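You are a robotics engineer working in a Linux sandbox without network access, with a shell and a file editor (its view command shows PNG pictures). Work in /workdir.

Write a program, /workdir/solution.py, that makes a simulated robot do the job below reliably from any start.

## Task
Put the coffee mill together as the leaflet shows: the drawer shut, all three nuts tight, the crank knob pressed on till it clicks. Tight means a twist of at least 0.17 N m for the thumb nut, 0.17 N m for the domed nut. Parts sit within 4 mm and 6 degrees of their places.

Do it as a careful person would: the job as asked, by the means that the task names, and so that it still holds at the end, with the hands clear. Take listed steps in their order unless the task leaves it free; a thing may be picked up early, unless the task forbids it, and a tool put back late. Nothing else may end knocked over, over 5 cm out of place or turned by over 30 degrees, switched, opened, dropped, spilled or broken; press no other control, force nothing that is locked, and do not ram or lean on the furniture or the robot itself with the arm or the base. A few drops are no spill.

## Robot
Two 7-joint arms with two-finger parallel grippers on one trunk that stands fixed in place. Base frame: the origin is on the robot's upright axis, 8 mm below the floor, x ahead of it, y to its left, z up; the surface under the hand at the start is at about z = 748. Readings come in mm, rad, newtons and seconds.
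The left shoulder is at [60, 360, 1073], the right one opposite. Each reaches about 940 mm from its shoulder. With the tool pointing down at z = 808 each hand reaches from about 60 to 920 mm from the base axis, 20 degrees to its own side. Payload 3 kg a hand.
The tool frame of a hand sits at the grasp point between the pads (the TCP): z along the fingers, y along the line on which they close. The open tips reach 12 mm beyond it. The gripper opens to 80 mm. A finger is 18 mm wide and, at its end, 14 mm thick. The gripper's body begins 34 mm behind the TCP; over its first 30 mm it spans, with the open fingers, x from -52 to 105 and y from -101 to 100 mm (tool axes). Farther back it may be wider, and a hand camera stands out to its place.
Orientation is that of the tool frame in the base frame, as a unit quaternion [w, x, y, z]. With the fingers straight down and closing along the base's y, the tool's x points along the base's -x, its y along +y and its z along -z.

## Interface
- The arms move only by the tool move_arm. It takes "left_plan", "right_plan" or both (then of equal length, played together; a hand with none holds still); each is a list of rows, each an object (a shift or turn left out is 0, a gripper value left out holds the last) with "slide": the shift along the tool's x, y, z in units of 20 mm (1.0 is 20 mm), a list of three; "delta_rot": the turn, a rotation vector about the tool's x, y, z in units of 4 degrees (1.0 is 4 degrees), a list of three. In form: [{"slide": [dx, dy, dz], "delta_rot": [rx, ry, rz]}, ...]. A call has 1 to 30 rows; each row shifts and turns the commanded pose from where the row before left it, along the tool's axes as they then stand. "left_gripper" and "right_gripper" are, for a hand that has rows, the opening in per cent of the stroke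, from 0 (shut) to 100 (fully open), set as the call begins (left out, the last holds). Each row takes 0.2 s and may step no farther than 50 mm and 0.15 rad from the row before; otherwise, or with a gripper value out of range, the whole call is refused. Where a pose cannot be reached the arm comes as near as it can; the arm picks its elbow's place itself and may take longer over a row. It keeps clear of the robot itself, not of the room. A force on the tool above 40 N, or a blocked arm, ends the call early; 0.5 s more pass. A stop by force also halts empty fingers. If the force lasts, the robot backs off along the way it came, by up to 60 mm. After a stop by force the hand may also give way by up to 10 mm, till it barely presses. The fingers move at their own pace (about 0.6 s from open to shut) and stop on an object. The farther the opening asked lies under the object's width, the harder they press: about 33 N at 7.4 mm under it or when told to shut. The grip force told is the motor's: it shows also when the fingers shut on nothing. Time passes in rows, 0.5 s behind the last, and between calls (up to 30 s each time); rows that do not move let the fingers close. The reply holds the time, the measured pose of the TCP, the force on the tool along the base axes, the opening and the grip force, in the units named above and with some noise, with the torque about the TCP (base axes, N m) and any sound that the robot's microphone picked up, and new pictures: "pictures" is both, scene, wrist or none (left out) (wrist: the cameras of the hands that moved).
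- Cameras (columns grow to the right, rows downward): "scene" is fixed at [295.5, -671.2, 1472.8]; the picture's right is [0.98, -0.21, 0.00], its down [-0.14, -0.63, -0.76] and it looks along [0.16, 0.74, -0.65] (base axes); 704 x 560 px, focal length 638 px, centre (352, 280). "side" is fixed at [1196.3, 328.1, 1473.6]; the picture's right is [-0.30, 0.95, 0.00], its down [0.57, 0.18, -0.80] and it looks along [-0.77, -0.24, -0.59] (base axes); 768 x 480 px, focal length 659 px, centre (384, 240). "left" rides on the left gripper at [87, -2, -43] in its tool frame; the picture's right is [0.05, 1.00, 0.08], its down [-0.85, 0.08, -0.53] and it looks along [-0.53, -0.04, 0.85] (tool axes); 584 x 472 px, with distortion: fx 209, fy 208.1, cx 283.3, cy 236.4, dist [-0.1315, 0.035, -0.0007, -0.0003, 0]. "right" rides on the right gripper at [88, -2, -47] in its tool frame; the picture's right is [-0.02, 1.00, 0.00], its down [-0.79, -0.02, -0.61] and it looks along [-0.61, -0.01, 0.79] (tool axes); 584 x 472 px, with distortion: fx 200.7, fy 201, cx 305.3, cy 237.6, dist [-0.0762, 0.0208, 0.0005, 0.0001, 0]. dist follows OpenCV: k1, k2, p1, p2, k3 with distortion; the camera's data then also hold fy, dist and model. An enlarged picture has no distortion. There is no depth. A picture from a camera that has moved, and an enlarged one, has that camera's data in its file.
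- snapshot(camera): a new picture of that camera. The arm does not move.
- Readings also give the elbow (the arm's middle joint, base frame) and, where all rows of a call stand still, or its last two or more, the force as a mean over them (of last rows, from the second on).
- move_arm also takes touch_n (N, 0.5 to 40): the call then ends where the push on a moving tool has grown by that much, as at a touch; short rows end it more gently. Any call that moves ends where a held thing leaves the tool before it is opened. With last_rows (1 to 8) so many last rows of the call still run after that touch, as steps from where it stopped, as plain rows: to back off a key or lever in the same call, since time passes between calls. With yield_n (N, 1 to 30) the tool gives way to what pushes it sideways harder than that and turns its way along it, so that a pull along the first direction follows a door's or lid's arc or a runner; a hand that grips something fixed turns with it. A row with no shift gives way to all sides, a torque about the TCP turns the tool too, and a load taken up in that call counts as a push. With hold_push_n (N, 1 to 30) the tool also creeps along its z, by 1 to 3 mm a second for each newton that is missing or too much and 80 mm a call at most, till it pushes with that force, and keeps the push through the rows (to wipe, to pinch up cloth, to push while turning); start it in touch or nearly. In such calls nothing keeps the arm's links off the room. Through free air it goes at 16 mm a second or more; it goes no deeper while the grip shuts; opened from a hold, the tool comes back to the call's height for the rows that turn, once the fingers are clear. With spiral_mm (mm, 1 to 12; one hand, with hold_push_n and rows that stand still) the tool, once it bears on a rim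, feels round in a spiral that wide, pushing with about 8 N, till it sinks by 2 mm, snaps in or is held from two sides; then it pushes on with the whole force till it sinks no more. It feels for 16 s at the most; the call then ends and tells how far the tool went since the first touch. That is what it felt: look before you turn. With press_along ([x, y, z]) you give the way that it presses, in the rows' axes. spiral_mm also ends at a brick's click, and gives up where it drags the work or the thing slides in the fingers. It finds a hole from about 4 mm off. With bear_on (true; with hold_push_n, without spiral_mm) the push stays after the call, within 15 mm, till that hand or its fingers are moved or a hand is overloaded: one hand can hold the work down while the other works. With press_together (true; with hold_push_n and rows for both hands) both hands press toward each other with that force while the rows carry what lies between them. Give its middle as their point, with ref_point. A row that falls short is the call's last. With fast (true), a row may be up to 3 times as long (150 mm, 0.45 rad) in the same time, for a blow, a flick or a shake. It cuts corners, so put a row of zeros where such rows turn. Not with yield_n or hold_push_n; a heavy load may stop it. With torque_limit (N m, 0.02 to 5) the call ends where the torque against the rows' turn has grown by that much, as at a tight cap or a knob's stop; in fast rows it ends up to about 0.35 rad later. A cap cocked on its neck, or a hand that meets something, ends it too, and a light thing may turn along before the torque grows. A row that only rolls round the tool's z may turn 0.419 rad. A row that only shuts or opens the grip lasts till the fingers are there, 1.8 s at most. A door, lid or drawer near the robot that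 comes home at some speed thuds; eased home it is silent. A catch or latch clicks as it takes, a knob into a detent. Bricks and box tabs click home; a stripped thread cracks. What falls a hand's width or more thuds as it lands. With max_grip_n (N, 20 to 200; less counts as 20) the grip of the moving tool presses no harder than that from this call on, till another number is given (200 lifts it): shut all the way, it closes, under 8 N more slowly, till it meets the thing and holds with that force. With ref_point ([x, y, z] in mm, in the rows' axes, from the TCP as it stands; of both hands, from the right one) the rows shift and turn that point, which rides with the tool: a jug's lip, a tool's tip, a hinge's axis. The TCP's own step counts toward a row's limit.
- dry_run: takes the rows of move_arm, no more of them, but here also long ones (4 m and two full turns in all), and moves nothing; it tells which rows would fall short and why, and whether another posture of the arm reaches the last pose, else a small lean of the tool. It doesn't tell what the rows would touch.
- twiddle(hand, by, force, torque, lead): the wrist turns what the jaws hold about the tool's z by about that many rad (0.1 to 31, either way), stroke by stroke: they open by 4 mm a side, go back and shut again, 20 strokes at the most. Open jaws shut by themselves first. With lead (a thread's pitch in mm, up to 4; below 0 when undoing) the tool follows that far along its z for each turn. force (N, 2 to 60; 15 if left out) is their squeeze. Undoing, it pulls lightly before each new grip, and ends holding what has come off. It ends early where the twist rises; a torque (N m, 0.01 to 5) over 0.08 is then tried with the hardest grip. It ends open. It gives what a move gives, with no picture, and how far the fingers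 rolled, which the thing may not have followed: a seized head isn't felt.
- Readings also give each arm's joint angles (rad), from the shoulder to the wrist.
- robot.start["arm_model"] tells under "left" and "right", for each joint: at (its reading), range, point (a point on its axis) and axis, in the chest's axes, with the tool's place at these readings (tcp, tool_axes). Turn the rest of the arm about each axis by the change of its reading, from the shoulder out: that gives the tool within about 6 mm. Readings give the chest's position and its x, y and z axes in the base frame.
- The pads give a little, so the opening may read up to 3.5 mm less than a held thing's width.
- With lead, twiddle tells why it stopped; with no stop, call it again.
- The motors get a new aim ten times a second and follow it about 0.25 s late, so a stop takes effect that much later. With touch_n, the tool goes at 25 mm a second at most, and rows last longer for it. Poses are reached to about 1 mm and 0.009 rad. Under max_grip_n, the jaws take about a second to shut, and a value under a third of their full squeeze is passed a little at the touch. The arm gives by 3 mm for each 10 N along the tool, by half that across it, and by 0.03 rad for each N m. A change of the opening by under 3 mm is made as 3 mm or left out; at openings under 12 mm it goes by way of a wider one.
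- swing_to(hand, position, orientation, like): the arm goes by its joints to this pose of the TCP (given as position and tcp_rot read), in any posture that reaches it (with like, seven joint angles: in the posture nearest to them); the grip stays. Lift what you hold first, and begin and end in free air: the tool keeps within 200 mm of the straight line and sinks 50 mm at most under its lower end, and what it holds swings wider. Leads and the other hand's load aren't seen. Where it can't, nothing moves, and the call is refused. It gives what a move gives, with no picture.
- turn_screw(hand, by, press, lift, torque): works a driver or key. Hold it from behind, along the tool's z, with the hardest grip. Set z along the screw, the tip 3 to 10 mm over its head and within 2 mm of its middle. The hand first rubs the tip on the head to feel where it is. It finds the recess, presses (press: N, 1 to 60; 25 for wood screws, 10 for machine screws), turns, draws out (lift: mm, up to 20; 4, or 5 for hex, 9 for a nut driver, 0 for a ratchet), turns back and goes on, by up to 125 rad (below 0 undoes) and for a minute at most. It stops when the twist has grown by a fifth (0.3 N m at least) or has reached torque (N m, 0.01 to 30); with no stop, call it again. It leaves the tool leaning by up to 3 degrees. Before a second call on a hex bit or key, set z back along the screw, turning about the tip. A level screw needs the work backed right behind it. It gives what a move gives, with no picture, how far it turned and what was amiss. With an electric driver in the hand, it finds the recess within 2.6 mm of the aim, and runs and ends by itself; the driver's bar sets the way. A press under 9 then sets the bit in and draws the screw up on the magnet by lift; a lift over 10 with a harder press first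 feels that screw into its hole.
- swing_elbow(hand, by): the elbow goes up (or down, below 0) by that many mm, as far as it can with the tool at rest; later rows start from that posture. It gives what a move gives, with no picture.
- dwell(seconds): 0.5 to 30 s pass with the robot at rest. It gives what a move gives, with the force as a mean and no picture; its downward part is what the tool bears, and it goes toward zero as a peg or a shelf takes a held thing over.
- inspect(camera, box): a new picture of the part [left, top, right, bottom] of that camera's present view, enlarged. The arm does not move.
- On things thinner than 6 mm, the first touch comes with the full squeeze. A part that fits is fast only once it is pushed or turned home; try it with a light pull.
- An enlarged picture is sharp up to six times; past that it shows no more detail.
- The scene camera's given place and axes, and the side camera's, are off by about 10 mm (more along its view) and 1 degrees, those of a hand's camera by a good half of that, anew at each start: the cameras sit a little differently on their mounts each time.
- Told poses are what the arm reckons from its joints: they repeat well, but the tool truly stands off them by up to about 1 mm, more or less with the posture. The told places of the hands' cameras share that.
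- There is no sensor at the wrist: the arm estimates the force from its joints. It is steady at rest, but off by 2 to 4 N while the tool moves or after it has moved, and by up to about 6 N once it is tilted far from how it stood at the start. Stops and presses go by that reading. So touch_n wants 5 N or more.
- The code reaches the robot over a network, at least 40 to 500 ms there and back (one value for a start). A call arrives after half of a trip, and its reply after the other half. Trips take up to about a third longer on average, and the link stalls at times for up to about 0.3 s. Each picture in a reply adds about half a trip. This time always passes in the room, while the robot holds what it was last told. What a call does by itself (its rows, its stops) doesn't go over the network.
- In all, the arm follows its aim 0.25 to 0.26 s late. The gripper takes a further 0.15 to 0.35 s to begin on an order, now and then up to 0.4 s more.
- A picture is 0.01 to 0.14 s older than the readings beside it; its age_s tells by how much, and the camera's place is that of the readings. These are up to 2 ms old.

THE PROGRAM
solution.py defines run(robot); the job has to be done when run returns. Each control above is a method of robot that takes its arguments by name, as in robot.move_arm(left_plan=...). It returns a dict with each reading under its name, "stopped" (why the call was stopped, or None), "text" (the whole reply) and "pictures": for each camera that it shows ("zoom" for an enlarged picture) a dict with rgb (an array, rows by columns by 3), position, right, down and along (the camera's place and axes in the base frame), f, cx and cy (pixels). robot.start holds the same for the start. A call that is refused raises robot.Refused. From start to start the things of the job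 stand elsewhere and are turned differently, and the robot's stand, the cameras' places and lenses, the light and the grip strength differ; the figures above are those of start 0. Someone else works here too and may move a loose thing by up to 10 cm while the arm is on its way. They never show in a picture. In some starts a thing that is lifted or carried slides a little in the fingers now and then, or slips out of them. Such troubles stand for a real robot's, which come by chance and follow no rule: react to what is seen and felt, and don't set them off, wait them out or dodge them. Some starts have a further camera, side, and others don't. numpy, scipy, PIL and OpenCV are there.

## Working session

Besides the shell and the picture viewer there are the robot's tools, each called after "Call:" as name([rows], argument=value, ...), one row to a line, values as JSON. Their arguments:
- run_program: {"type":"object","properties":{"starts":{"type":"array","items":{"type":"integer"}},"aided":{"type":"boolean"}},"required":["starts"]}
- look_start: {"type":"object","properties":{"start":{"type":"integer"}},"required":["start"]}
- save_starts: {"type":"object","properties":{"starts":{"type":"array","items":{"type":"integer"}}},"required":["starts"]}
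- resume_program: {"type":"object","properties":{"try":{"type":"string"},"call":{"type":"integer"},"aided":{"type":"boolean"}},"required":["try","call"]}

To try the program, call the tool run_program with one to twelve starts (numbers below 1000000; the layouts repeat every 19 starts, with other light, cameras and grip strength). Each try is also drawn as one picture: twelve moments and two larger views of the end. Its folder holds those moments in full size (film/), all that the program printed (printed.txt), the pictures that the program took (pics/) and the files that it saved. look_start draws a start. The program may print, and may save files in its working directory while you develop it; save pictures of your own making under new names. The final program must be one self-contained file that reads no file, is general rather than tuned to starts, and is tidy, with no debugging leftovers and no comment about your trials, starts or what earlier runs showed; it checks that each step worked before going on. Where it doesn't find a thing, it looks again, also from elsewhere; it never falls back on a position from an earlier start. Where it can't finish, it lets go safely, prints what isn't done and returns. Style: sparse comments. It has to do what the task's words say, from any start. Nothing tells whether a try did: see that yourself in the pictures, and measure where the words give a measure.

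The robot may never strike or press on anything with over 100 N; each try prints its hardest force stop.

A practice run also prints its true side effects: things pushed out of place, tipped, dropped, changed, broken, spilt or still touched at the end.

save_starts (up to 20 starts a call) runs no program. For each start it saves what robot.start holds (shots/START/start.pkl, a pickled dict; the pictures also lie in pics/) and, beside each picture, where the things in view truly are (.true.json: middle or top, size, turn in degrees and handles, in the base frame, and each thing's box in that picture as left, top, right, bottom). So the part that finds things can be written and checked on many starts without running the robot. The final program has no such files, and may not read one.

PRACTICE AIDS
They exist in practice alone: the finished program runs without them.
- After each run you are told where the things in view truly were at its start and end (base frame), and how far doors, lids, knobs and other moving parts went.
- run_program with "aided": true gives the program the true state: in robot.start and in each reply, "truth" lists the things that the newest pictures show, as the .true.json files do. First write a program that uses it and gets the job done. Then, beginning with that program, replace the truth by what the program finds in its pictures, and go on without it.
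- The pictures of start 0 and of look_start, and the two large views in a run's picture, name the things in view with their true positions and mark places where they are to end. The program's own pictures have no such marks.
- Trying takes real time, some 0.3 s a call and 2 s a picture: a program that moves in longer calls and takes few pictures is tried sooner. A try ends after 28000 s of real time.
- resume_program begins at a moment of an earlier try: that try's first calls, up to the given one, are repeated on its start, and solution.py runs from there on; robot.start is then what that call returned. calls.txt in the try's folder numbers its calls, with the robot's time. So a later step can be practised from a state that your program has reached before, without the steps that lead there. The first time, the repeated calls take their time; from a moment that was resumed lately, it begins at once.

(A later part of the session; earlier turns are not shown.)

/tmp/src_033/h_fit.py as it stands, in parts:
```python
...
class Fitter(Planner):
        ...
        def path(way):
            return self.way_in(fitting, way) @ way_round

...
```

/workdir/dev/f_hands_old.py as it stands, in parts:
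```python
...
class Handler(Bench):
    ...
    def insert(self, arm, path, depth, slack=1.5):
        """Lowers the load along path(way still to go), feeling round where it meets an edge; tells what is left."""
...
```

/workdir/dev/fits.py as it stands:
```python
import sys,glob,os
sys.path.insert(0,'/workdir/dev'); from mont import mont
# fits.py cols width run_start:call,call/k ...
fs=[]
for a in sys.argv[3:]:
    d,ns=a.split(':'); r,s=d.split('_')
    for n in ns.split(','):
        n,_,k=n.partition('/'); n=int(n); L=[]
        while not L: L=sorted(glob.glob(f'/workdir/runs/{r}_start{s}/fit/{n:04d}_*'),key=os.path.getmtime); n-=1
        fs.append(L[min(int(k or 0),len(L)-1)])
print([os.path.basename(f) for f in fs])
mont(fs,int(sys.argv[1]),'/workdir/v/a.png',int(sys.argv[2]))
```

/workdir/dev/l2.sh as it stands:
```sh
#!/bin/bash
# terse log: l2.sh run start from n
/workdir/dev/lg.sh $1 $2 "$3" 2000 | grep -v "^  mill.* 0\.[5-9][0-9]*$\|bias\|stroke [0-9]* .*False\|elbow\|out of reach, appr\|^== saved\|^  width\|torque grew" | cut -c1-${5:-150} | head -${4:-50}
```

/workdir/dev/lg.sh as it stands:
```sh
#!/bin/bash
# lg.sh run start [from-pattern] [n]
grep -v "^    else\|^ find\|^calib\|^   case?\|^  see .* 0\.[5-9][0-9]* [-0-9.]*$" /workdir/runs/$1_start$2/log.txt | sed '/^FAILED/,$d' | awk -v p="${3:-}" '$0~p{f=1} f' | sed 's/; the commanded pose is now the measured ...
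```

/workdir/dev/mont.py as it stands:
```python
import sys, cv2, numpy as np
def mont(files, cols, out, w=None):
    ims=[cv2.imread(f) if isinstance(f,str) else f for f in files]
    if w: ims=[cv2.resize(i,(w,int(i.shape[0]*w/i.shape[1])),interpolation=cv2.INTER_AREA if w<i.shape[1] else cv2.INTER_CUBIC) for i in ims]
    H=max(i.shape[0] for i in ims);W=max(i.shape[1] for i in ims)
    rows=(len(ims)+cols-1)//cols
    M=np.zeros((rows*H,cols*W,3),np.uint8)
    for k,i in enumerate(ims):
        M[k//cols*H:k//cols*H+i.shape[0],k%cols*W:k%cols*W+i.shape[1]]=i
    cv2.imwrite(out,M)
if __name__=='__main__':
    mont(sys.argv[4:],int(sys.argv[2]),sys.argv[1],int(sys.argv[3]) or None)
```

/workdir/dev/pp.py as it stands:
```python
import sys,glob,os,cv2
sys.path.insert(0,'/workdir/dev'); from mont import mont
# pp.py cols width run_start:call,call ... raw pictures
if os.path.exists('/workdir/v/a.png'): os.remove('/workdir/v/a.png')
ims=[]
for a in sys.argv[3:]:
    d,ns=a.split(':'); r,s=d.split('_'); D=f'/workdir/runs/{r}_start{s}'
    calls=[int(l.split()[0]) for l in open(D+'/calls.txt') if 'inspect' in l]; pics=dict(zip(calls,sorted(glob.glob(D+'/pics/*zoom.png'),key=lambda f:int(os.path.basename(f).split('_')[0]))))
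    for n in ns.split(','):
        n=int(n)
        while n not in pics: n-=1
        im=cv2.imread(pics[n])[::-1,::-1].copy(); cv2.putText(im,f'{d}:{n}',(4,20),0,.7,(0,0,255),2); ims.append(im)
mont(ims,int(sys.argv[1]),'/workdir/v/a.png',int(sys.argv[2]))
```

```bash
cd /workdir; dev/l2.sh 034 22 "^site" 200 140 | grep -v "^!!" | uniq -c | sed 's/^ *1 //' | head -36; for s in 44 31; do echo "=== $s"; grep -B1 "^!!" runs/034_start$s/log.txt | cut -c1-150 | grep -v "^--"; grep "drawer in\|^DONE\|^FAILED" runs/034_start$s/log.txt; done
```

```text
site 2.4 [479.99 365.82 732.08] yaw -42.3 tilt 0.0 from [459.99 325.82 732.08] yaw 77.7 tilt 0.0
take case left 5.5 lean 0 open 14 t=129 n=72
  set down [-1.18  0.28  2.71] yaw -0.2 tilt 0.6
carry drawer to [456.  15.42 732.08] yaw 0.0 tilt 0.0
take drawer left 1.3 lean 0 open 14 t=190 n=100
  inhand [-0.18  0.39  0.06] yaw -0.4 tilt 0.2 0.58 3.4 vs grip [-0.23  0.12 -0.54] yaw 0.0 tilt 0.3
  set down [1.44 0.26 0.71] yaw 0.1 tilt 0.2
take drawer right 2.9 lean 15 open 14 t=234 n=119
  see drawer [454.39  17.39 732.1 ] yaw -0.2 tilt 0.0 0.48 0.0
  inhand [1.05 0.21 0.07] yaw -0.5 tilt 0.6 0.58 3.4 vs grip [-0.12 -1.44 -0.32] yaw 0.3 tilt 1.0
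  inhand [-0.43  0.14  0.22] yaw -0.0 tilt 0.3 0.6 3.4 vs grip [-0.42 -0.8  -0.65] yaw 0.2 tilt 0.7
  mill [ 0.07  0.53 -0.22] yaw -0.3 tilt 0.0 0.43
  drawer in -1.4 [-0.3 -0.1 -0.3]
  inhand [-0.08  0.87 -0.27] yaw -0.1 tilt 1.9 0.6 3.4 vs grip [ 0.03 -0.72 -1.08] yaw 0.3 tilt 2.6
  mill [-1.28  3.11 -0.16] yaw 0.2 tilt 0.0 0.45
  drawer in -0.9 [ 0.8 -1.2  0.6]
  inhand [ 0.15  1.59 -0.89] yaw 0.0 tilt 2.6 0.58 3.4 vs grip [ 0.33 -0.83 -1.04] yaw 0.2 tilt 5.2
  mill [-0.18  1.71 -0.1 ] yaw -0.5 tilt 0.0 0.47
  drawer in 0.2 [ 0.7 -1.1 -1.5]
  inhand [-0.  1.42 -0.3 ] yaw -0.0 tilt 1.8 0.59 3.4 vs grip [ 0.25 -0.85 -1.27] yaw 0.3 tilt 7.0
the drawer did not go in; trying again
  inhand [ 0.15  0.8  -0.2 ] yaw 0.1 tilt 1.5 0.57 3.4 vs grip [ 0.41 -0.89 -1.6 ] yaw 0.1 tilt 8.5
  inhand [-0.34 -0.41 -0.33] yaw 0.0 tilt 0.4 0.6 3.4 vs grip [ 0.58 -0.52 -1.19] yaw 0.1 tilt 8.1
  mill [-0.08 -0.19 -0.92] yaw -0.3 tilt 0.0 0.48
  drawer in -1.8 [ 0.8  1.3 -0.1]
  inhand [ 0.22  0.96 -0.17] yaw -0.1 tilt 1.1 0.59 3.4 vs grip [ 0.45 -0.88 -1.24] yaw 0.2 tilt 9.2
the drawer has turned in the fingers; trying again
carry drawer to [360.  147.42 732.08] yaw 0.0 tilt 0.0
  inhand [ 0.18  0.2  -0.37] yaw 0.1 tilt 0.7 0.6 3.4 vs grip [ 0.23 -0.01  0.  ] yaw -0.1 tilt 0.7
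  set down [-0.44  1.27  0.93] yaw -0.1 tilt 0.4
take drawer right 2.9 lean 15 open 14 t=336 n=193
  inhand [0.76 0.12 0.45] yaw 0.0 tilt 0.6 0.55 3.4 vs grip [ 0.26 -0.87 -0.49] yaw 0.3 tilt 0.6
  inhand [-0.15 -0.54  0.38] yaw 0.0 tilt 0.2 0.59 3.4 vs grip [ 0.54 -0.63 -0.98] yaw 0.2 tilt 0.5
  mill [-0.19  0.06 -0.19] yaw -0.1 tilt 0.0 0.41
  drawer in -2.2 [2.  1.8 0.4]
  inhand [-0.06  1.28 -0.52] yaw -0.1 tilt 2.1 0.6 3.4 vs grip [ 0.87 -0.64 -1.15] yaw 0.3 tilt 2.6
=== 44
the hopper is not where it was; trying again
!! TROUBLE t=443 n=217 mount>put_on>fetch>take
the setting ring is not in its place; trying again
!! TROUBLE t=1222 n=579 mount
the setting ring is not in its place; trying again
!! TROUBLE t=1291 n=617 mount
  drawer in 10.6 [ 0.1 -1.7  2.2]
DONE t=1805 n=872
=== 31
the ring did not go in; trying again
!! TROUBLE t=368 n=194 mount>put_on
  drawer in 11.2 [-0.8  0.7 -1.6]
DONE t=1488 n=802
```

```bash
cd /workdir; grep -A12 "^  pushed" runs/034_start24/log.txt | cut -c1-150; grep "^site" runs/034_start24/log.txt; awk '$1>=127 && $1<=146' runs/034_start24/calls.txt | tr '\n' ';'; ls runs/034_start24/film; python3 dev/fits.py 4 450 034_24:138/0; cp v/a.png v/b.png; python3 - <<'E'
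import sys; sys.path.insert(0,'/workdir/dev')
from mont import mont
import glob
fs=sorted(glob.glob('/workdir/runs/034_start24/film/*'))
mont([sorted(glob.glob('/workdir/runs/034_start24/fit/013[6-9]*'))[0],fs[-4],fs[-1]],3,'/workdir/v/a.png',640)
E
```

```text
  pushed [-1.84 -0.56 -1.99] yaw 0.4 tilt 0.3 [ 5.8 -5.9 -0.9]
  mill [ 1.2  -2.44 -0.48] yaw 0.2 tilt 0.0 0.2
the mill is not where it was; trying again
!! TROUBLE t=233 n=138 shut>look_over>sight_mill
== saved 138 (13, None) t=233 n=138
  mill [ 3.77  0.23 -0.6 ] yaw 0.3 tilt 0.0 0.52
  mill [ 0.84 -0.35  0.3 ] yaw 0.2 tilt 0.0 0.57
   > 253.5 right stopped in row 5 (right hand): the force on the tool passed its limit at 40 N (the readings are from after the stop); the commanded p
the right arm stopped: stopped in row 5 (right hand): the force on the tool passed its limit at 40 N (the readings are from after the stop); the comma
!! TROUBLE t=254 n=152 shut>move>go
== saved 152 (13, None) t=254 n=152
  mill [-0.03 -0.06  0.31] yaw 0.0 tilt 0.0 0.56
   > 261.3 right stopped in row 5 (right hand): the force on the tool passed its limit at 48 N (the readings are from after the stop); the commanded p
site 1.6 [536.06  81.52 734.27] yaw 51.9 tilt 0.0 from [556.06  61.52 734.27] yaw 21.9 tilt 0.0
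127 209.8 s inspect;128 216.7 s move_arm;129 216.9 s inspect;130 218.7 s move_arm;131 225.3 s move_arm;132 227.4 s move_arm;133 229.1 s move_arm;134 230.7 s move_arm;135 230.9 s inspect;136 232.6 s move_arm;137 232.8 s inspect;138 233.1 s inspect;139 235.6 s move_arm;140 236.6 s move_arm;141 239.1 s move_arm;142 244.4 s move_arm;143 244.6 s inspect;144 244.8 s inspect;145 245.1 s inspect;146 245.3 s inspect;00_0s.png
01_18s.png
02_33s.png
03_53s.png
04_98s.png
05_125s.png
06_141s.png
07_169s.png
08_198s.png
09_239s.png
10_266s.png
11_308s.png
['0138_28.jpg']
```

View /workdir/v/a.png

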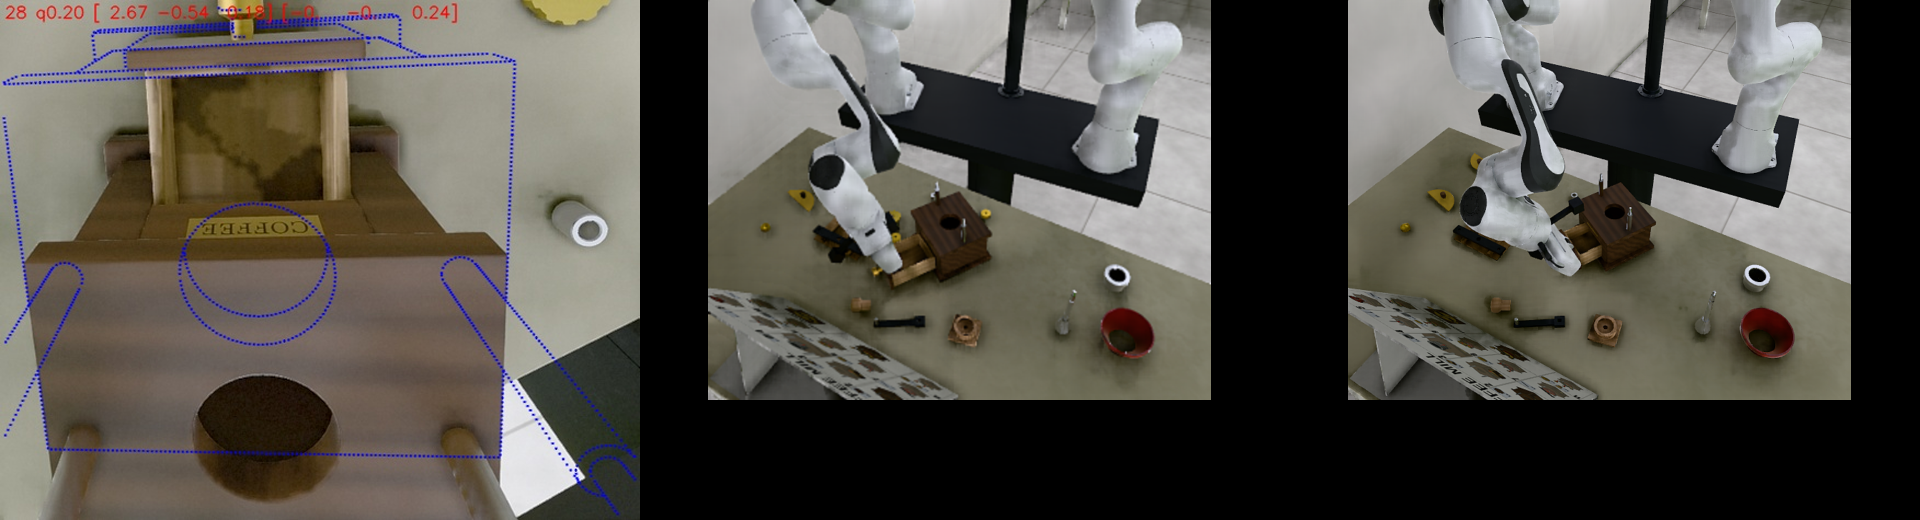

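```bash
cd /workdir; awk '$1>=126 && $1<=150 {print $1,$4}' runs/034_start22/calls.txt | tr '\n' ';'; echo; awk '$1>=108 && $1<=128 {print $1,$4}' runs/034_start26/calls.txt | tr '\n' ';'; echo; grep -h -B2 "^  pushed" runs/03[04]*/log.txt | grep -v "^--\|  mill" | cut -c1-130
```

```text
126 move_arm;127 move_arm;128 move_arm;129 move_arm;130 move_arm;131 move_arm;132 move_arm;133 inspect;134 inspect;135 inspect;136 move_arm;137 inspect;138 inspect;139 move_arm;140 move_arm;141 move_arm;142 inspect;143 move_arm;144 move_arm;145 inspect;146 move_arm;147 move_arm;148 move_arm;149 move_arm;150 move_arm;
108 inspect;109 inspect;110 move_arm;111 inspect;112 inspect;113 move_arm;114 move_arm;115 move_arm;116 move_arm;117 inspect;118 move_arm;119 move_arm;120 inspect;121 move_arm;122 move_arm;123 move_arm;124 move_arm;125 move_arm;126 inspect;127 move_arm;128 move_arm;
  elbow left -296 -235 [-2.85  1.07  2.45  2.53 -0.59  1.57 -0.09] (np.float64(1.4890623709135444), np.float64(0.25623408857392616
  pushed [-1.78 -1.49 -0.57] yaw 0.1 tilt 0.4 [-4.7  0.4 -0.6]
== saved 147 (14, 2) t=214 n=147
  pushed [-2.21 -0.96 -1.45] yaw -0.5 tilt 0.3 [-5.5 -1.   1.7]
== saved 136 (14, 2) t=237 n=136
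  pushed [-1.62 -0.5  -0.64] yaw -0.0 tilt 0.2 [-6.3  0.9  0.7]
  elbow right 138 86 [ 0.03 -0.81 -0.29  2.56 -0.21  1.37 -0.14] (np.float64(2.285576713525354), np.float64(0.3800558118977625))
  pushed [-1.89  0.56 -1.5 ] yaw -0.1 tilt 0.3 [-2.  -5.6 -1.7]
== saved 127 (14, 2) t=210 n=127
  pushed [-1.84 -0.56 -1.99] yaw 0.4 tilt 0.3 [ 5.8 -5.9 -0.9]
== saved 103 (14, 2) t=163 n=103
  pushed [-1.39  0.76 -0.86] yaw 0.2 tilt 0.5 [-6.  -4.3 -0.3]
== saved 135 (14, 2) t=253 n=135
  pushed [-1.76 -0.54 -0.66] yaw -0.3 tilt 0.3 [-7.7 -0.7 -1.3]
== saved 147 (14, 2) t=305 n=147
  pushed [-2.93  0.11 -3.97] yaw 0.1 tilt 0.4 [ 3.3 -6.2  0.5]
```

```bash
cd /workdir; python3 dev/pp.py 3 620 034_22:137,142,151 034_26:111,117,126
```

```text
(no output)
```

View /workdir/v/a.png

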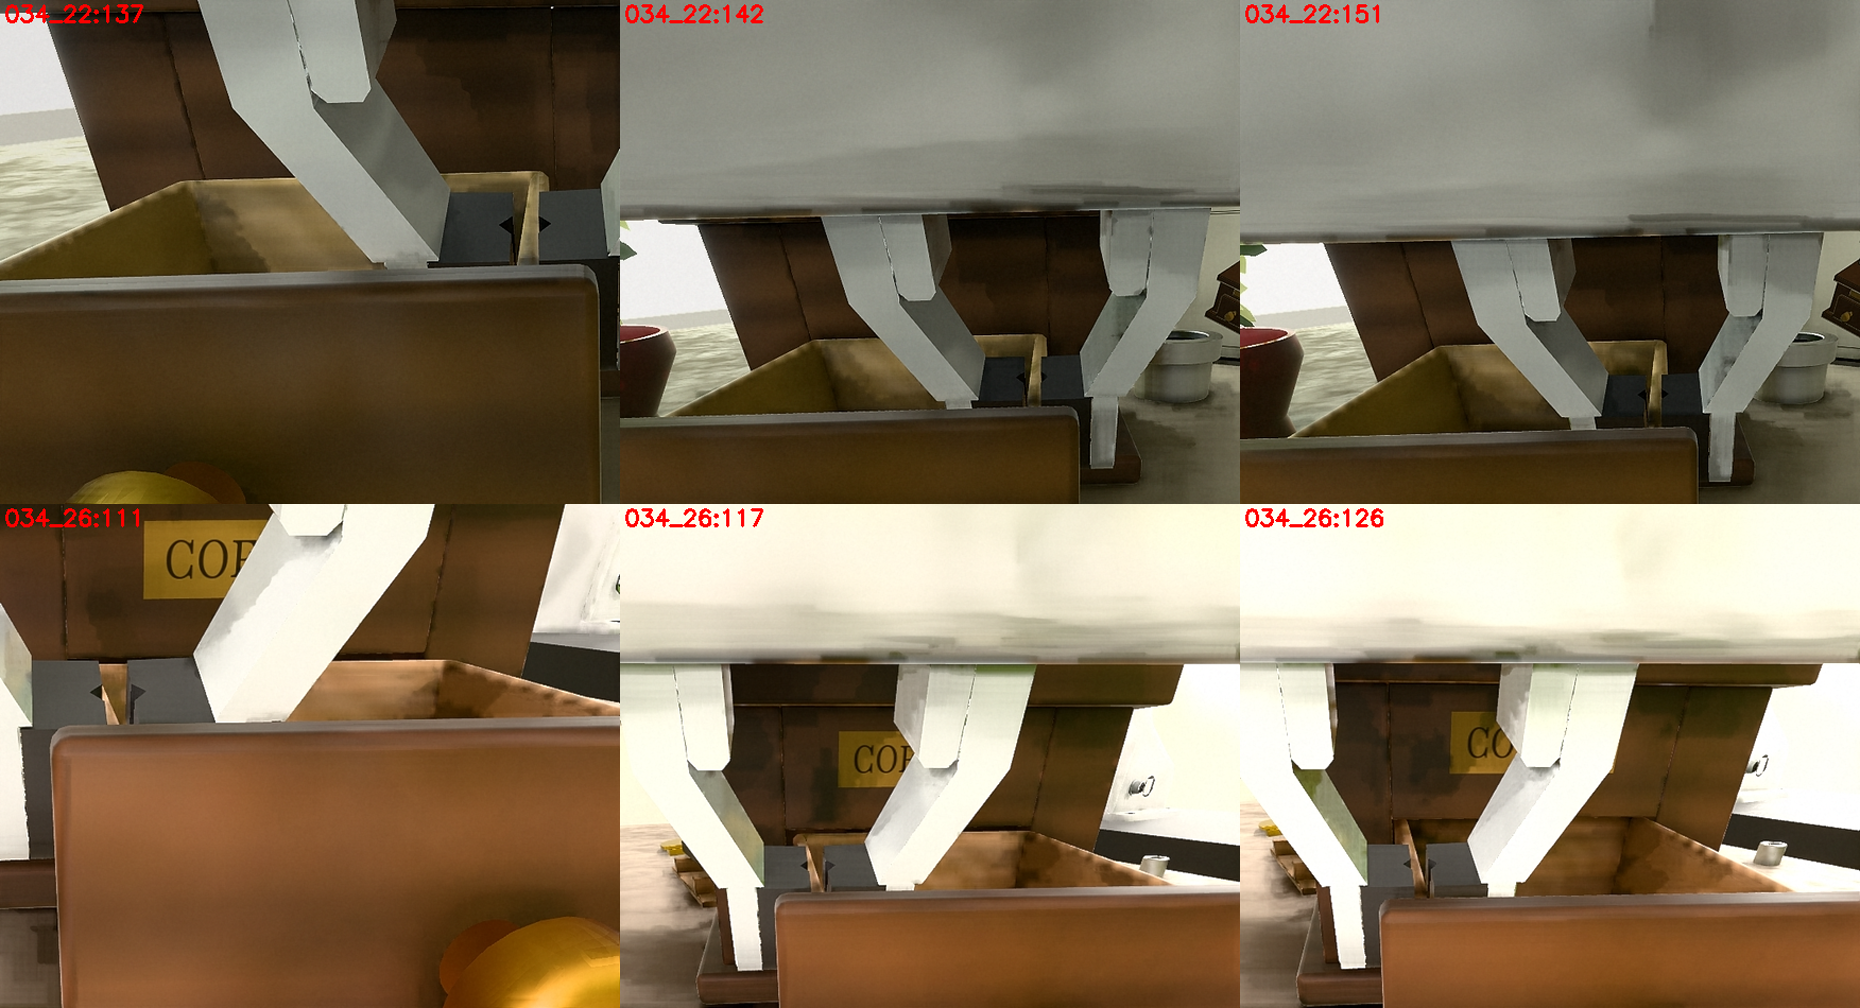

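```bash
cd /workdir; wc -l src/*.py; cat src/h_fit.py
```

```text
   156 src/a_geom.py
   301 src/b_vision.py
   166 src/c_parts.py
   281 src/d_arm.py
   210 src/e_bench.py
   367 src/e_survey.py
   271 src/f_hands.py
   101 src/g_site.py
   349 src/h_fit.py
    85 src/i_job.py
  2287 total


# ---------------------------------------------------------------- fitting the parts

PITCH, TIGHT, NUT_GRIP, BACKLASH = 1.0, 0.24, 30, 5.0


def likeliest(misses):
    """Where to try next for a hole that is not at any of the misses; it is less sure along the camera's view."""
    grid = np.mgrid[-3:3.01:0.15, -2.1:2.11:0.15].transpose(1, 2, 0)
    chance = (1 + ((grid / [1.3, 0.9]) ** 2).sum(-1)) ** -2.5
    for miss in misses:
        chance *= 1 - 0.7 * np.exp(-(norm(grid - miss, axis=-1) / 0.42) ** 4)
    return grid.reshape(-1, 2)[cv2.GaussianBlur(chance, (0, 0), 2).argmax()]


def ramp(a, b, step):
    """Angles from a to b that begin gently."""
    done = np.cumsum(np.minimum(step / 3 * np.arange(1, 99), step))
    return [*(a + np.sign(b - a) * done[done < abs(b - a)]), b]


class Fitter(Planner):
    def look_past_load(self, arm, points):
        view = arm.look(points)
        view.blockers += [(arm.load.mesh, arm.T @ arm.hold)] if arm.load else []
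        return view

    def look_at_mill(self, arm):
        points = np.vstack([t.cloud()[::20] for t in self.mill()])
        return self.look_past_load(arm, points[points[:, 2] > self.table + (90 if self.part('ring').seated else 0)])

    def spin(self, degrees):
        """Turns the model of the spindle and of all that turns with it."""
        axis = self.part('spindle').T
        for thing in self.mill():
            if thing.kind in ('spindle', 'setting ring', 'crank', 'domed nut', 'knob'):
                thing.T = axis @ turn(EZ, degrees) @ inv(axis) @ thing.T

    def sight_host(self, host, views):
        if host.kind == 'crank':
            host.T = self.refit(host, views, [0.5, 0.5, 0.2, 0, 0, 3], 3)[0]
            return
        lean = 0.3 if self.part('bridge').seated else 1.0
        fits = [self.refit(host, views, [0, 0, 0.2, lean, lean, 6], 2, host.T @ turn(EZ, yaw)) for yaw in (0, -15, 15, -30, 30, 45)]
        host.T = clearly_better(best_fit(fits), fits[0])[0]
        print('  host', ps(inv(self.case.T) @ host.T), apply(inv(self.case.T) @ host.T, [0, 0, 140]), [(round(yaw_of(T)), round(float(q), 2)) for T, q in fits], true('spindle'))  #DEV

    def way_in(self, fitting, way):
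        """The part's pose when it has that far still to go, on whatever it is threaded onto."""
        T = self.case.T @ short_of(fitting._replace(seat=self.sized(fitting.seat)), way)
        host = fitting.host and self.part(fitting.host).T
        if fitting.kind == 'lid':
            T = T @ shift(y=np.interp(way, [0, 5.5, 12], [0, -1, 3]))  # past the bridge, then inside the hopper's rim
        elif fitting.host == 'crank':
            T[:2, 3] = apply(host, np.array([CRANK_PIN_X, 0, 20]) * self.scale)[:2]
        elif fitting.host and (fitting.kind != 'bridge' or way > 20.3 * self.scale):
            T[:2, 3] = apply(host, [0, 0, T[2, 3] - host[2, 3]])[:2]
        return T @ turn(EZ, wrap(yaw_of(host) - yaw_of(T), 90)) if fitting.kind in ('setting ring', 'crank') else T

    def line_up(self, arm, fitting, path):
        """Brings the load before its place, and looks how the two stand."""
        depth = fitting.depth * self.scale
        aside = 26 * (fitting.kind in ('bridge', 'crank'))
        before = (lambda: shift(z=4) @ path(depth + 17)) if fitting.kind == 'drawer' else (lambda: path(depth + 10))
        height = max(50, self.table + 190 - before()[2, 3])
        self.travel(arm, arm.drawn_in(shift(z=height) @ before() @ inv(arm.hold) @ shift(y=aside)))
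        self.check_hold(arm)
        views = [self.look_at_mill(arm)]
        self.sight_mill(views, 4)
        size = 50 if fitting.kind in ('drawer', 'ring', 'spindle', 'hopper', 'lid') else 18
        near = apply(path(0.0), block(-size, size, -size, size, -5, min(depth, 50) + 5).V)
        views.append(self.look_past_load(arm, near))
        arm.move(before() @ inv(arm.hold) @ shift(y=aside), 12)
        views.append(self.look_past_load(arm, near))
        self.sight_mill(views)
        if fitting.host:
            self.sight_host(self.part(fitting.host), views[1:])
        self.check_hold(arm)

    def lower(self, arm, fitting, path):
        """Lowers the load along its path, feeling round where it meets an edge; tells how far it has still to go."""
        across = np.array([unit(np.cross(EZ, arm.T[:3, 1])), unit(arm.T[:3, 1] * [1, 1, 0])])
        depth, offset, twist = fitting.depth * self.scale, np.zeros(2), 0.0

        def tool(way):
            return pose(offset @ across) @ path(way) @ turn(EZ, twist) @ inv(arm.hold)

        def left():
            return (arm.T @ arm.hold - path(0.0))[2, 3]

        def aside():
            return across @ (arm.T @ arm.hold - path(left()))[:3, 3]

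        arm.go(between(arm.aim, tool(depth + 8), 8) + between(tool(depth + 8), tool(depth + 2.5), 2))
        arm.home_in(tool(depth + 2.5), point=arm.hold[:3, 3], tries=2)
        for _ in range(5):
            arm.follow([tool(way) for way in np.arange(left() - 1, fitting.release - 4, -1.5)], touch_n=7)
            edge, misses = left(), [aside(), offset]
            print('  down to', round(edge, 2), aside(), arm.force, now())  #DEV
            if edge < fitting.release + fitting.slack:
                break
            for peck in range({'lid': 3, 'bridge': 24}.get(fitting.kind, 24 if edge > depth - 4 else 10)):
                offset, twist = likeliest(misses), fitting.play * (0, 1, -1, 2, -2)[peck % 5]
                lifted = shift(z=tool(edge + 1.5)[2, 3] - arm.aim[2, 3]) @ arm.aim
                arm.go([lifted, *between(lifted, tool(edge + 1.5), 8), *(tool(edge + way) for way in (1.5, 0, -1.5, -3))], rest=0)
                misses += [aside(), offset]
                print('    peck', round(edge - left(), 2), offset, aside(), twist, arm.force)  #DEV
                if left() < edge - 1.6:
                    break
            else:
                break
        return left()

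    def slide_in(self, arm, fitting, path):
        """Lays the drawer's end on the ledge before its opening and slides it in; tells how far it has still to go."""
        depth = fitting.depth * self.scale

        def tool(way, z):
            return path(way) @ shift(aside, 0, z) @ inv(arm.hold)

        for aside in np.array([0.2, 1.3, -0.9]) * np.sign(arm.grip.G[0, 3]):
            arm.move(tool(depth + 3.5, 4), 3)
            arm.home_in(tool(depth + 3.5, 4), point=apply(arm.hold, [0, depth, 0]), tries=2)
            arm.move(tool(depth + 3.5, -1.8), 1.5)
            arm.touch(tool(depth - 11, -1.3), 8, 1.5)
            self.sight_mill([self.look_at_mill(arm)], 1.5, [shift(y=y) for y in (0, 4, 8, 12)], 5)
            left = -(inv(path(0.0)) @ arm.T @ arm.hold)[1, 3]
            print('  drawer in', round(depth - left, 1), arm.force)  #DEV
            if left < depth - 6:
                arm.touch(tool(fitting.release, 0), 10, 3)
                return -(inv(path(0.0)) @ arm.T @ arm.hold)[1, 3]
            arm.move(tool(depth + 6, 0), 3)
            arm.move(tool(depth + 10, 4), 3)
            self.check_hold(arm)
        return depth

    def look_over(self, arm, thing, *starts):
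        """Looks at a part from where the hand is and from higher up; tells whether it is near one of the poses."""
        views = [arm.look(thing.corners(20))]
        arm.move(arm.drawn_in(shift(z=55) @ arm.aim), 14)
        views += [arm.look(thing.corners(20)), self.look_at_mill(arm)]
        starts = [inv(self.case.T) @ T for T in (thing.T, *starts)]
        for view in views:
            view.blockers.append(thing.solid)
        self.sight_mill(views, 3)
        for view in views:
            view.blockers.pop()
        fits = [self.refit(thing, views[:2], [1.5, 1.5, 3, 2, 2, 4], 3, self.case.T @ T) for T in starts]
        thing.T, quality = best_fit(fits)
        print('  over', thing.kind, ps(inv(self.case.T) @ thing.T), [round(float(q), 2) for _, q in fits], true(thing.kind, self, thing))  #DEV
        return quality > MILL_FIT

    def off_seat(self, thing, fitting):
        """How far the part is short of its seat, how far beside its way there, and how much it leans."""
        off = inv(self.way_in(fitting, 0.0)) @ thing.T
        way = (short_of(fitting, 1.0) - fitting.seat)[:3, 3]
        return off[:3, 3] @ way, norm(np.cross(off[:3, 3], way)), angle(off[:3, 2], EZ)

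    def in_place(self, thing, fitting):
        short, beside, lean = self.off_seat(thing, fitting)
        loose_fit = fitting.slack > 3
        return (-3 < short < fitting.slack + 0.5 and beside < (8 if fitting.kind == 'drawer' else 3)
                and lean < (12 if loose_fit else 5.5) and all(arm.load is not thing for arm in self.arms))

    def put_on(self, thing, fitting):
        hold = self.fetch(thing, fitting)
        arm, way_round = hold.arm, pose(R=inv(self.on_case(fitting.seat)) @ hold.T)

        def path(way):
            return self.way_in(fitting, way) @ way_round

        self.line_up(arm, fitting, path)
        thing.guesses = [inv(self.case.T) @ path(way) for way in np.arange(0, fitting.depth, 5)]
        left = (self.slide_in if fitting.kind == 'drawer' else self.lower)(arm, fitting, path)
        if left > (4.0 if fitting.kind == 'lid' else fitting.depth * self.scale - 2.2):
            arm.go([path(left + way) @ inv(arm.hold) for way in range(3, 22, 3)])
            raise Trouble(f'the {thing.kind} did not go in')
        self.let_go(arm, hold.opening)
        if not self.look_over(arm, thing, path(0.0)):
            raise Trouble(f'the {thing.kind} is not where it was let go', thing)
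        print(' mounted', thing.kind, np.array(self.off_seat(thing, fitting)), now())  #DEV

    def mount(self, fitting):
        loads = [arm.load for arm in self.arms]
        thing = max((t for t in self.loose() if t.kind == fitting.kind), key=lambda t: (t in loads, t.middle[2] > self.table + 90))
        if not self.in_place(thing, fitting):
            if fitting.kind == 'drawer' and not self.roomy:
                self.make_room()
            self.put_on(thing, fitting)
        if not self.in_place(thing, fitting):
            raise Trouble(f'the {thing.kind} is not in its place')
        if fitting.slack < 3 and fitting.kind not in ('spindle', 'crank'):
            self.level(thing)
        thing.seated = True
        return thing

    def level(self, thing):
        seat = self.on_case(next(f.seat for f in LEAFLET if f.kind == thing.kind))
        thing.T = shift(*thing.T[:2, 3], seat[2, 3]) @ turn(EZ, yaw_of(thing.T))

    def shut(self, drawer, fitting):
        arms = self.pushers(self.case.T, self.cloud(*self.mill()))
        if not arms:
            raise Trouble('there is no room to push the drawer')
        arm, way = arms[0], max(self.off_seat(drawer, fitting)[0], 0) / self.scale + 12
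        self.travel(arm, shift(z=30) @ self.on_case(pushing(way + 10)), 0)
        self.sight_mill([self.look_at_mill(arm)], 4)
        arm.move(self.on_case(pushing(way)), 8)
        arm.touch(self.on_case(pushing(-2.0)), 12, 2)
        print('  pushed', ps(inv(self.on_case(pushing(0))) @ arm.T), arm.force)  #DEV
        arm.go(between(arm.aim, self.on_case(pushing(12)), 4))
        arm.move(shift(z=30) @ self.on_case(pushing(30)), 10)
        before, drawer.T = drawer.T, self.on_case(fitting.seat)
        if not self.look_over(arm, drawer, self.way_in(fitting, 6.0), before) or self.off_seat(drawer, fitting)[0] > 1.8:
            raise Trouble('the drawer is not shut')

    def come_over(self, arm, thing, yaw, opening):
        """Brings the hand over a part of the mill and finds just where it is."""
        top = apply(thing.T, [0, 0, thing.mesh.V[:, 2].max() + TIP])
        self.travel(arm, tool_pose(top + 75 * EZ, yaw), 45)
        views = [self.look_at_mill(arm), arm.look(thing.corners(16))]
        self.sight_mill(views[:1], 4)
        top = apply(thing.T, [0, 0, thing.mesh.V[:, 2].max() + TIP])
        arm.move(tool_pose(top + 16 * EZ, yaw), 14)
        views.append(arm.look(thing.corners(16)))
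        self.sight_mill(views)
        thing.T, quality = self.refit(thing, views[1:], [1, 1, 2, 1, 1, 0], 2)
        print('  come over', ps(inv(self.case.T) @ thing.T), round(quality, 2))  #DEV
        if quality < MILL_FIT:
            raise Trouble(f'the {thing.kind} is not where it was', self.case)
        arm.fingers(opening)

    def handiest(self, thing, lift):
        """The arm that stands most easily over a part."""
        p = thing.middle + lift * EZ
        return min(self.arms, key=lambda arm: arm.strain(tool_pose(p, arm.easy_yaw(p))) + arm.miss(pose(p))[0] / 500)

    def screw(self, arm, nut, fitting, first, last):
        """Runs the nut down in strokes between two yaws; tells whether it then stands the twist that makes it tight."""
        seat, height = self.way_in(fitting, 0.0)[:3, 3], max(self.off_seat(nut, fitting)[0], 0)
        grip = self.grips[nut.kind][0]

        def tool(yaw):
            return tool_pose(seat + (max(height - 0.6, 0) + grip.G[2, 3]) * EZ, yaw)

        def stroke(end, step, **limit):
            arm.follow([arm.aim, *map(tool, ramp(first, end, step))], rest=0, grip=0, max_grip_n=NUT_GRIP, **limit)
            held, stopped, yaw = arm.width, arm.stopped, first + wrap(lean_and_yaw(arm.aim)[1] - first + 160) - 160
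            print('   stroke', round(first - yaw), round(height, 1), arm.width, arm.force, arm.torque[2], bool(stopped))  #DEV
            if abs(held - grip.width) > 3.5 or stopped and 'torque' not in stopped:
                raise Trouble(f'the fingers lost the {nut.kind}')
            arm.go([arm.aim, *map(tool, ramp(yaw, first, 23.5))], rest=0, grip=grip.width + 7)
            return bool(stopped)

        if arm.touch(tool(first), 10, 3) and arm.miss(tool(first))[0] > 2:
            raise Trouble(f'the fingers met something by the {nut.kind}')
        arm.home_in(tool(first), tries=2)
        while height > -0.4:
            stroke(last, 23.5)
            height -= PITCH * (first - last) / 360
        for _ in range(int(900 / (first - last))):
            if all(stroke(first - 60, 6, torque_limit=TIGHT) for _ in range(2)):
                stroke(first - 30, 6)
                return True
            stroke(last, 23.5)
        return False

    def tighten(self, nut, fitting):
        opening = self.grips[nut.kind][0].width + 7
        if nut.kind == 'thumb nut':
            arm, sweep = self.handiest(nut, 100), 130
            yaw = arm.easy_yaw(nut.middle)
        else:
            teams = list(self.teams(self.case.T, yaw_of(self.part('crank').T)))
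            if not teams:
                raise Trouble('found no way to hold the crank')
            (_, arm, yaw), sweep = min(teams, key=lambda team: team[0]), 42
        self.come_over(arm, nut, yaw + sweep, opening)
        other = self.other(arm)
        if fitting.host:
            self.fly(other, shift(z=30) @ self.post(self.case.T, yaw, 80), 0)
            other.move(self.post(self.case.T, yaw, 30), 12)
            other.move(self.post(self.case.T, yaw), 6)
            print('  post', other.miss(self.post(self.case.T, yaw)), other.force)  #DEV
        try:
            tight = self.screw(arm, nut, fitting, yaw + sweep, yaw - sweep)
        finally:
            if fitting.host:
                other.move(self.post(self.case.T, yaw - 5, 30), 6)
                other.move(shift(z=30) @ self.post(self.case.T, yaw, 80), 12)
                self.fly(other, self.berth(other, nut.middle))
                self.spin(yaw + 13 - yaw_of(self.part('crank').T))
                self.level(self.part('crank'))
        arm.move(shift(z=35) @ arm.aim, 8)
        before, nut.T = nut.T, self.way_in(fitting, 0.0)
        if not self.look_over(arm, nut, before, shift(z=3) @ nut.T) or self.off_seat(nut, fitting)[0] > 1.5 or not tight:
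            raise Trouble(f'the {nut.kind} is not tight')

    def sight_crank(self, arm):
        crank, axis = self.part('crank'), self.part('spindle').T
        view = arm.look(apply(self.case.T, circle(100 * self.scale, 185 * self.scale)))
        prior = [0.4, 0.4, 0.3, 0, 0, 5]
        T, quality = self.refit(crank, [view], prior, 8)
        if quality < SURE_FIT:
            starts = (axis @ turn(EZ, yaw) @ inv(axis) @ crank.T for yaw in range(0, 360, 6))
            T, quality = best_fit(fit(crank.mesh, T, [view], prior, 5, [self.part('domed nut').solid]) for T in starts)
        self.spin(yaw_of(T) - yaw_of(crank.T))
        print('  crank', ps(inv(self.case.T) @ T), round(quality, 2), true('crank'), true('spindle'), true('setting ring'), true('case'))  #DEV

    def point_crank(self):
        """Turns the crank, by the tight domed nut, the way that the leaflet shows."""
        nut, grip = self.part('domed nut'), self.grips['domed nut'][0]
        arm = self.handiest(nut, 110)
        for within in (1.0, 1.0, 1.2, 1.5, 1.8, 3.0):
            p, yaw = apply(nut.T, grip.G[:3, 3]), arm.easy_yaw(nut.middle)
            self.travel(arm, tool_pose(p + 105 * EZ, yaw), 45)
            self.sight_crank(arm)
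            self.sight_mill([self.look_at_mill(arm)], 3)
            error = wrap(yaw_of(self.case.T) + BACKLASH / 5 - yaw_of(self.part('crank').T))
            if abs(error) < within:
                return
            self.come_over(arm, nut, yaw - error / 2, grip.width + 7)
            p = apply(nut.T, grip.G[:3, 3])
            arm.touch(tool_pose(p, yaw - error / 2), 10, 3)
            arm.go([arm.aim] + [tool_pose(p, yaw + error * k) for k in -np.cos(np.linspace(0, np.pi, int(abs(error) / 5) + 4)) / 2],
                   rest=3, grip=0, max_grip_n=NUT_GRIP)
            arm.fingers(grip.width + 7)
            self.spin(error)
            arm.move(shift(z=35) @ arm.aim, 8)
        raise Trouble('the crank does not point the way of the leaflet')

    def press(self, knob, fitting):
        arm = self.handiest(knob, 100)
        yaw = arm.easy_yaw(knob.middle)
        self.come_over(arm, knob, yaw, 0)
        seat = self.way_in(fitting, 0.0)
        home = tool_pose(apply(seat, [0, 0, knob.mesh.V[:, 2].max() + TIP]), yaw)
        arm.home_in(shift(z=self.off_seat(knob, fitting)[0] + 4) @ home, tries=2)
        for force in (14, 22, 31):
            arm.touch(shift(z=-20) @ home, force)
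            clicked = 'snap' in arm.text or 'click' in arm.text
            print('  pressed', force, (arm.T - home)[:3, 3], arm.force)  #DEV
            if clicked:
                break
        arm.move(shift(z=30) @ home, 6)
        before, knob.T = knob.T, seat
        if not self.look_over(arm, knob, before) or self.off_seat(knob, fitting)[0] > (2.5 if clicked else 1.0):
            raise Trouble('the knob has not clicked on')
```

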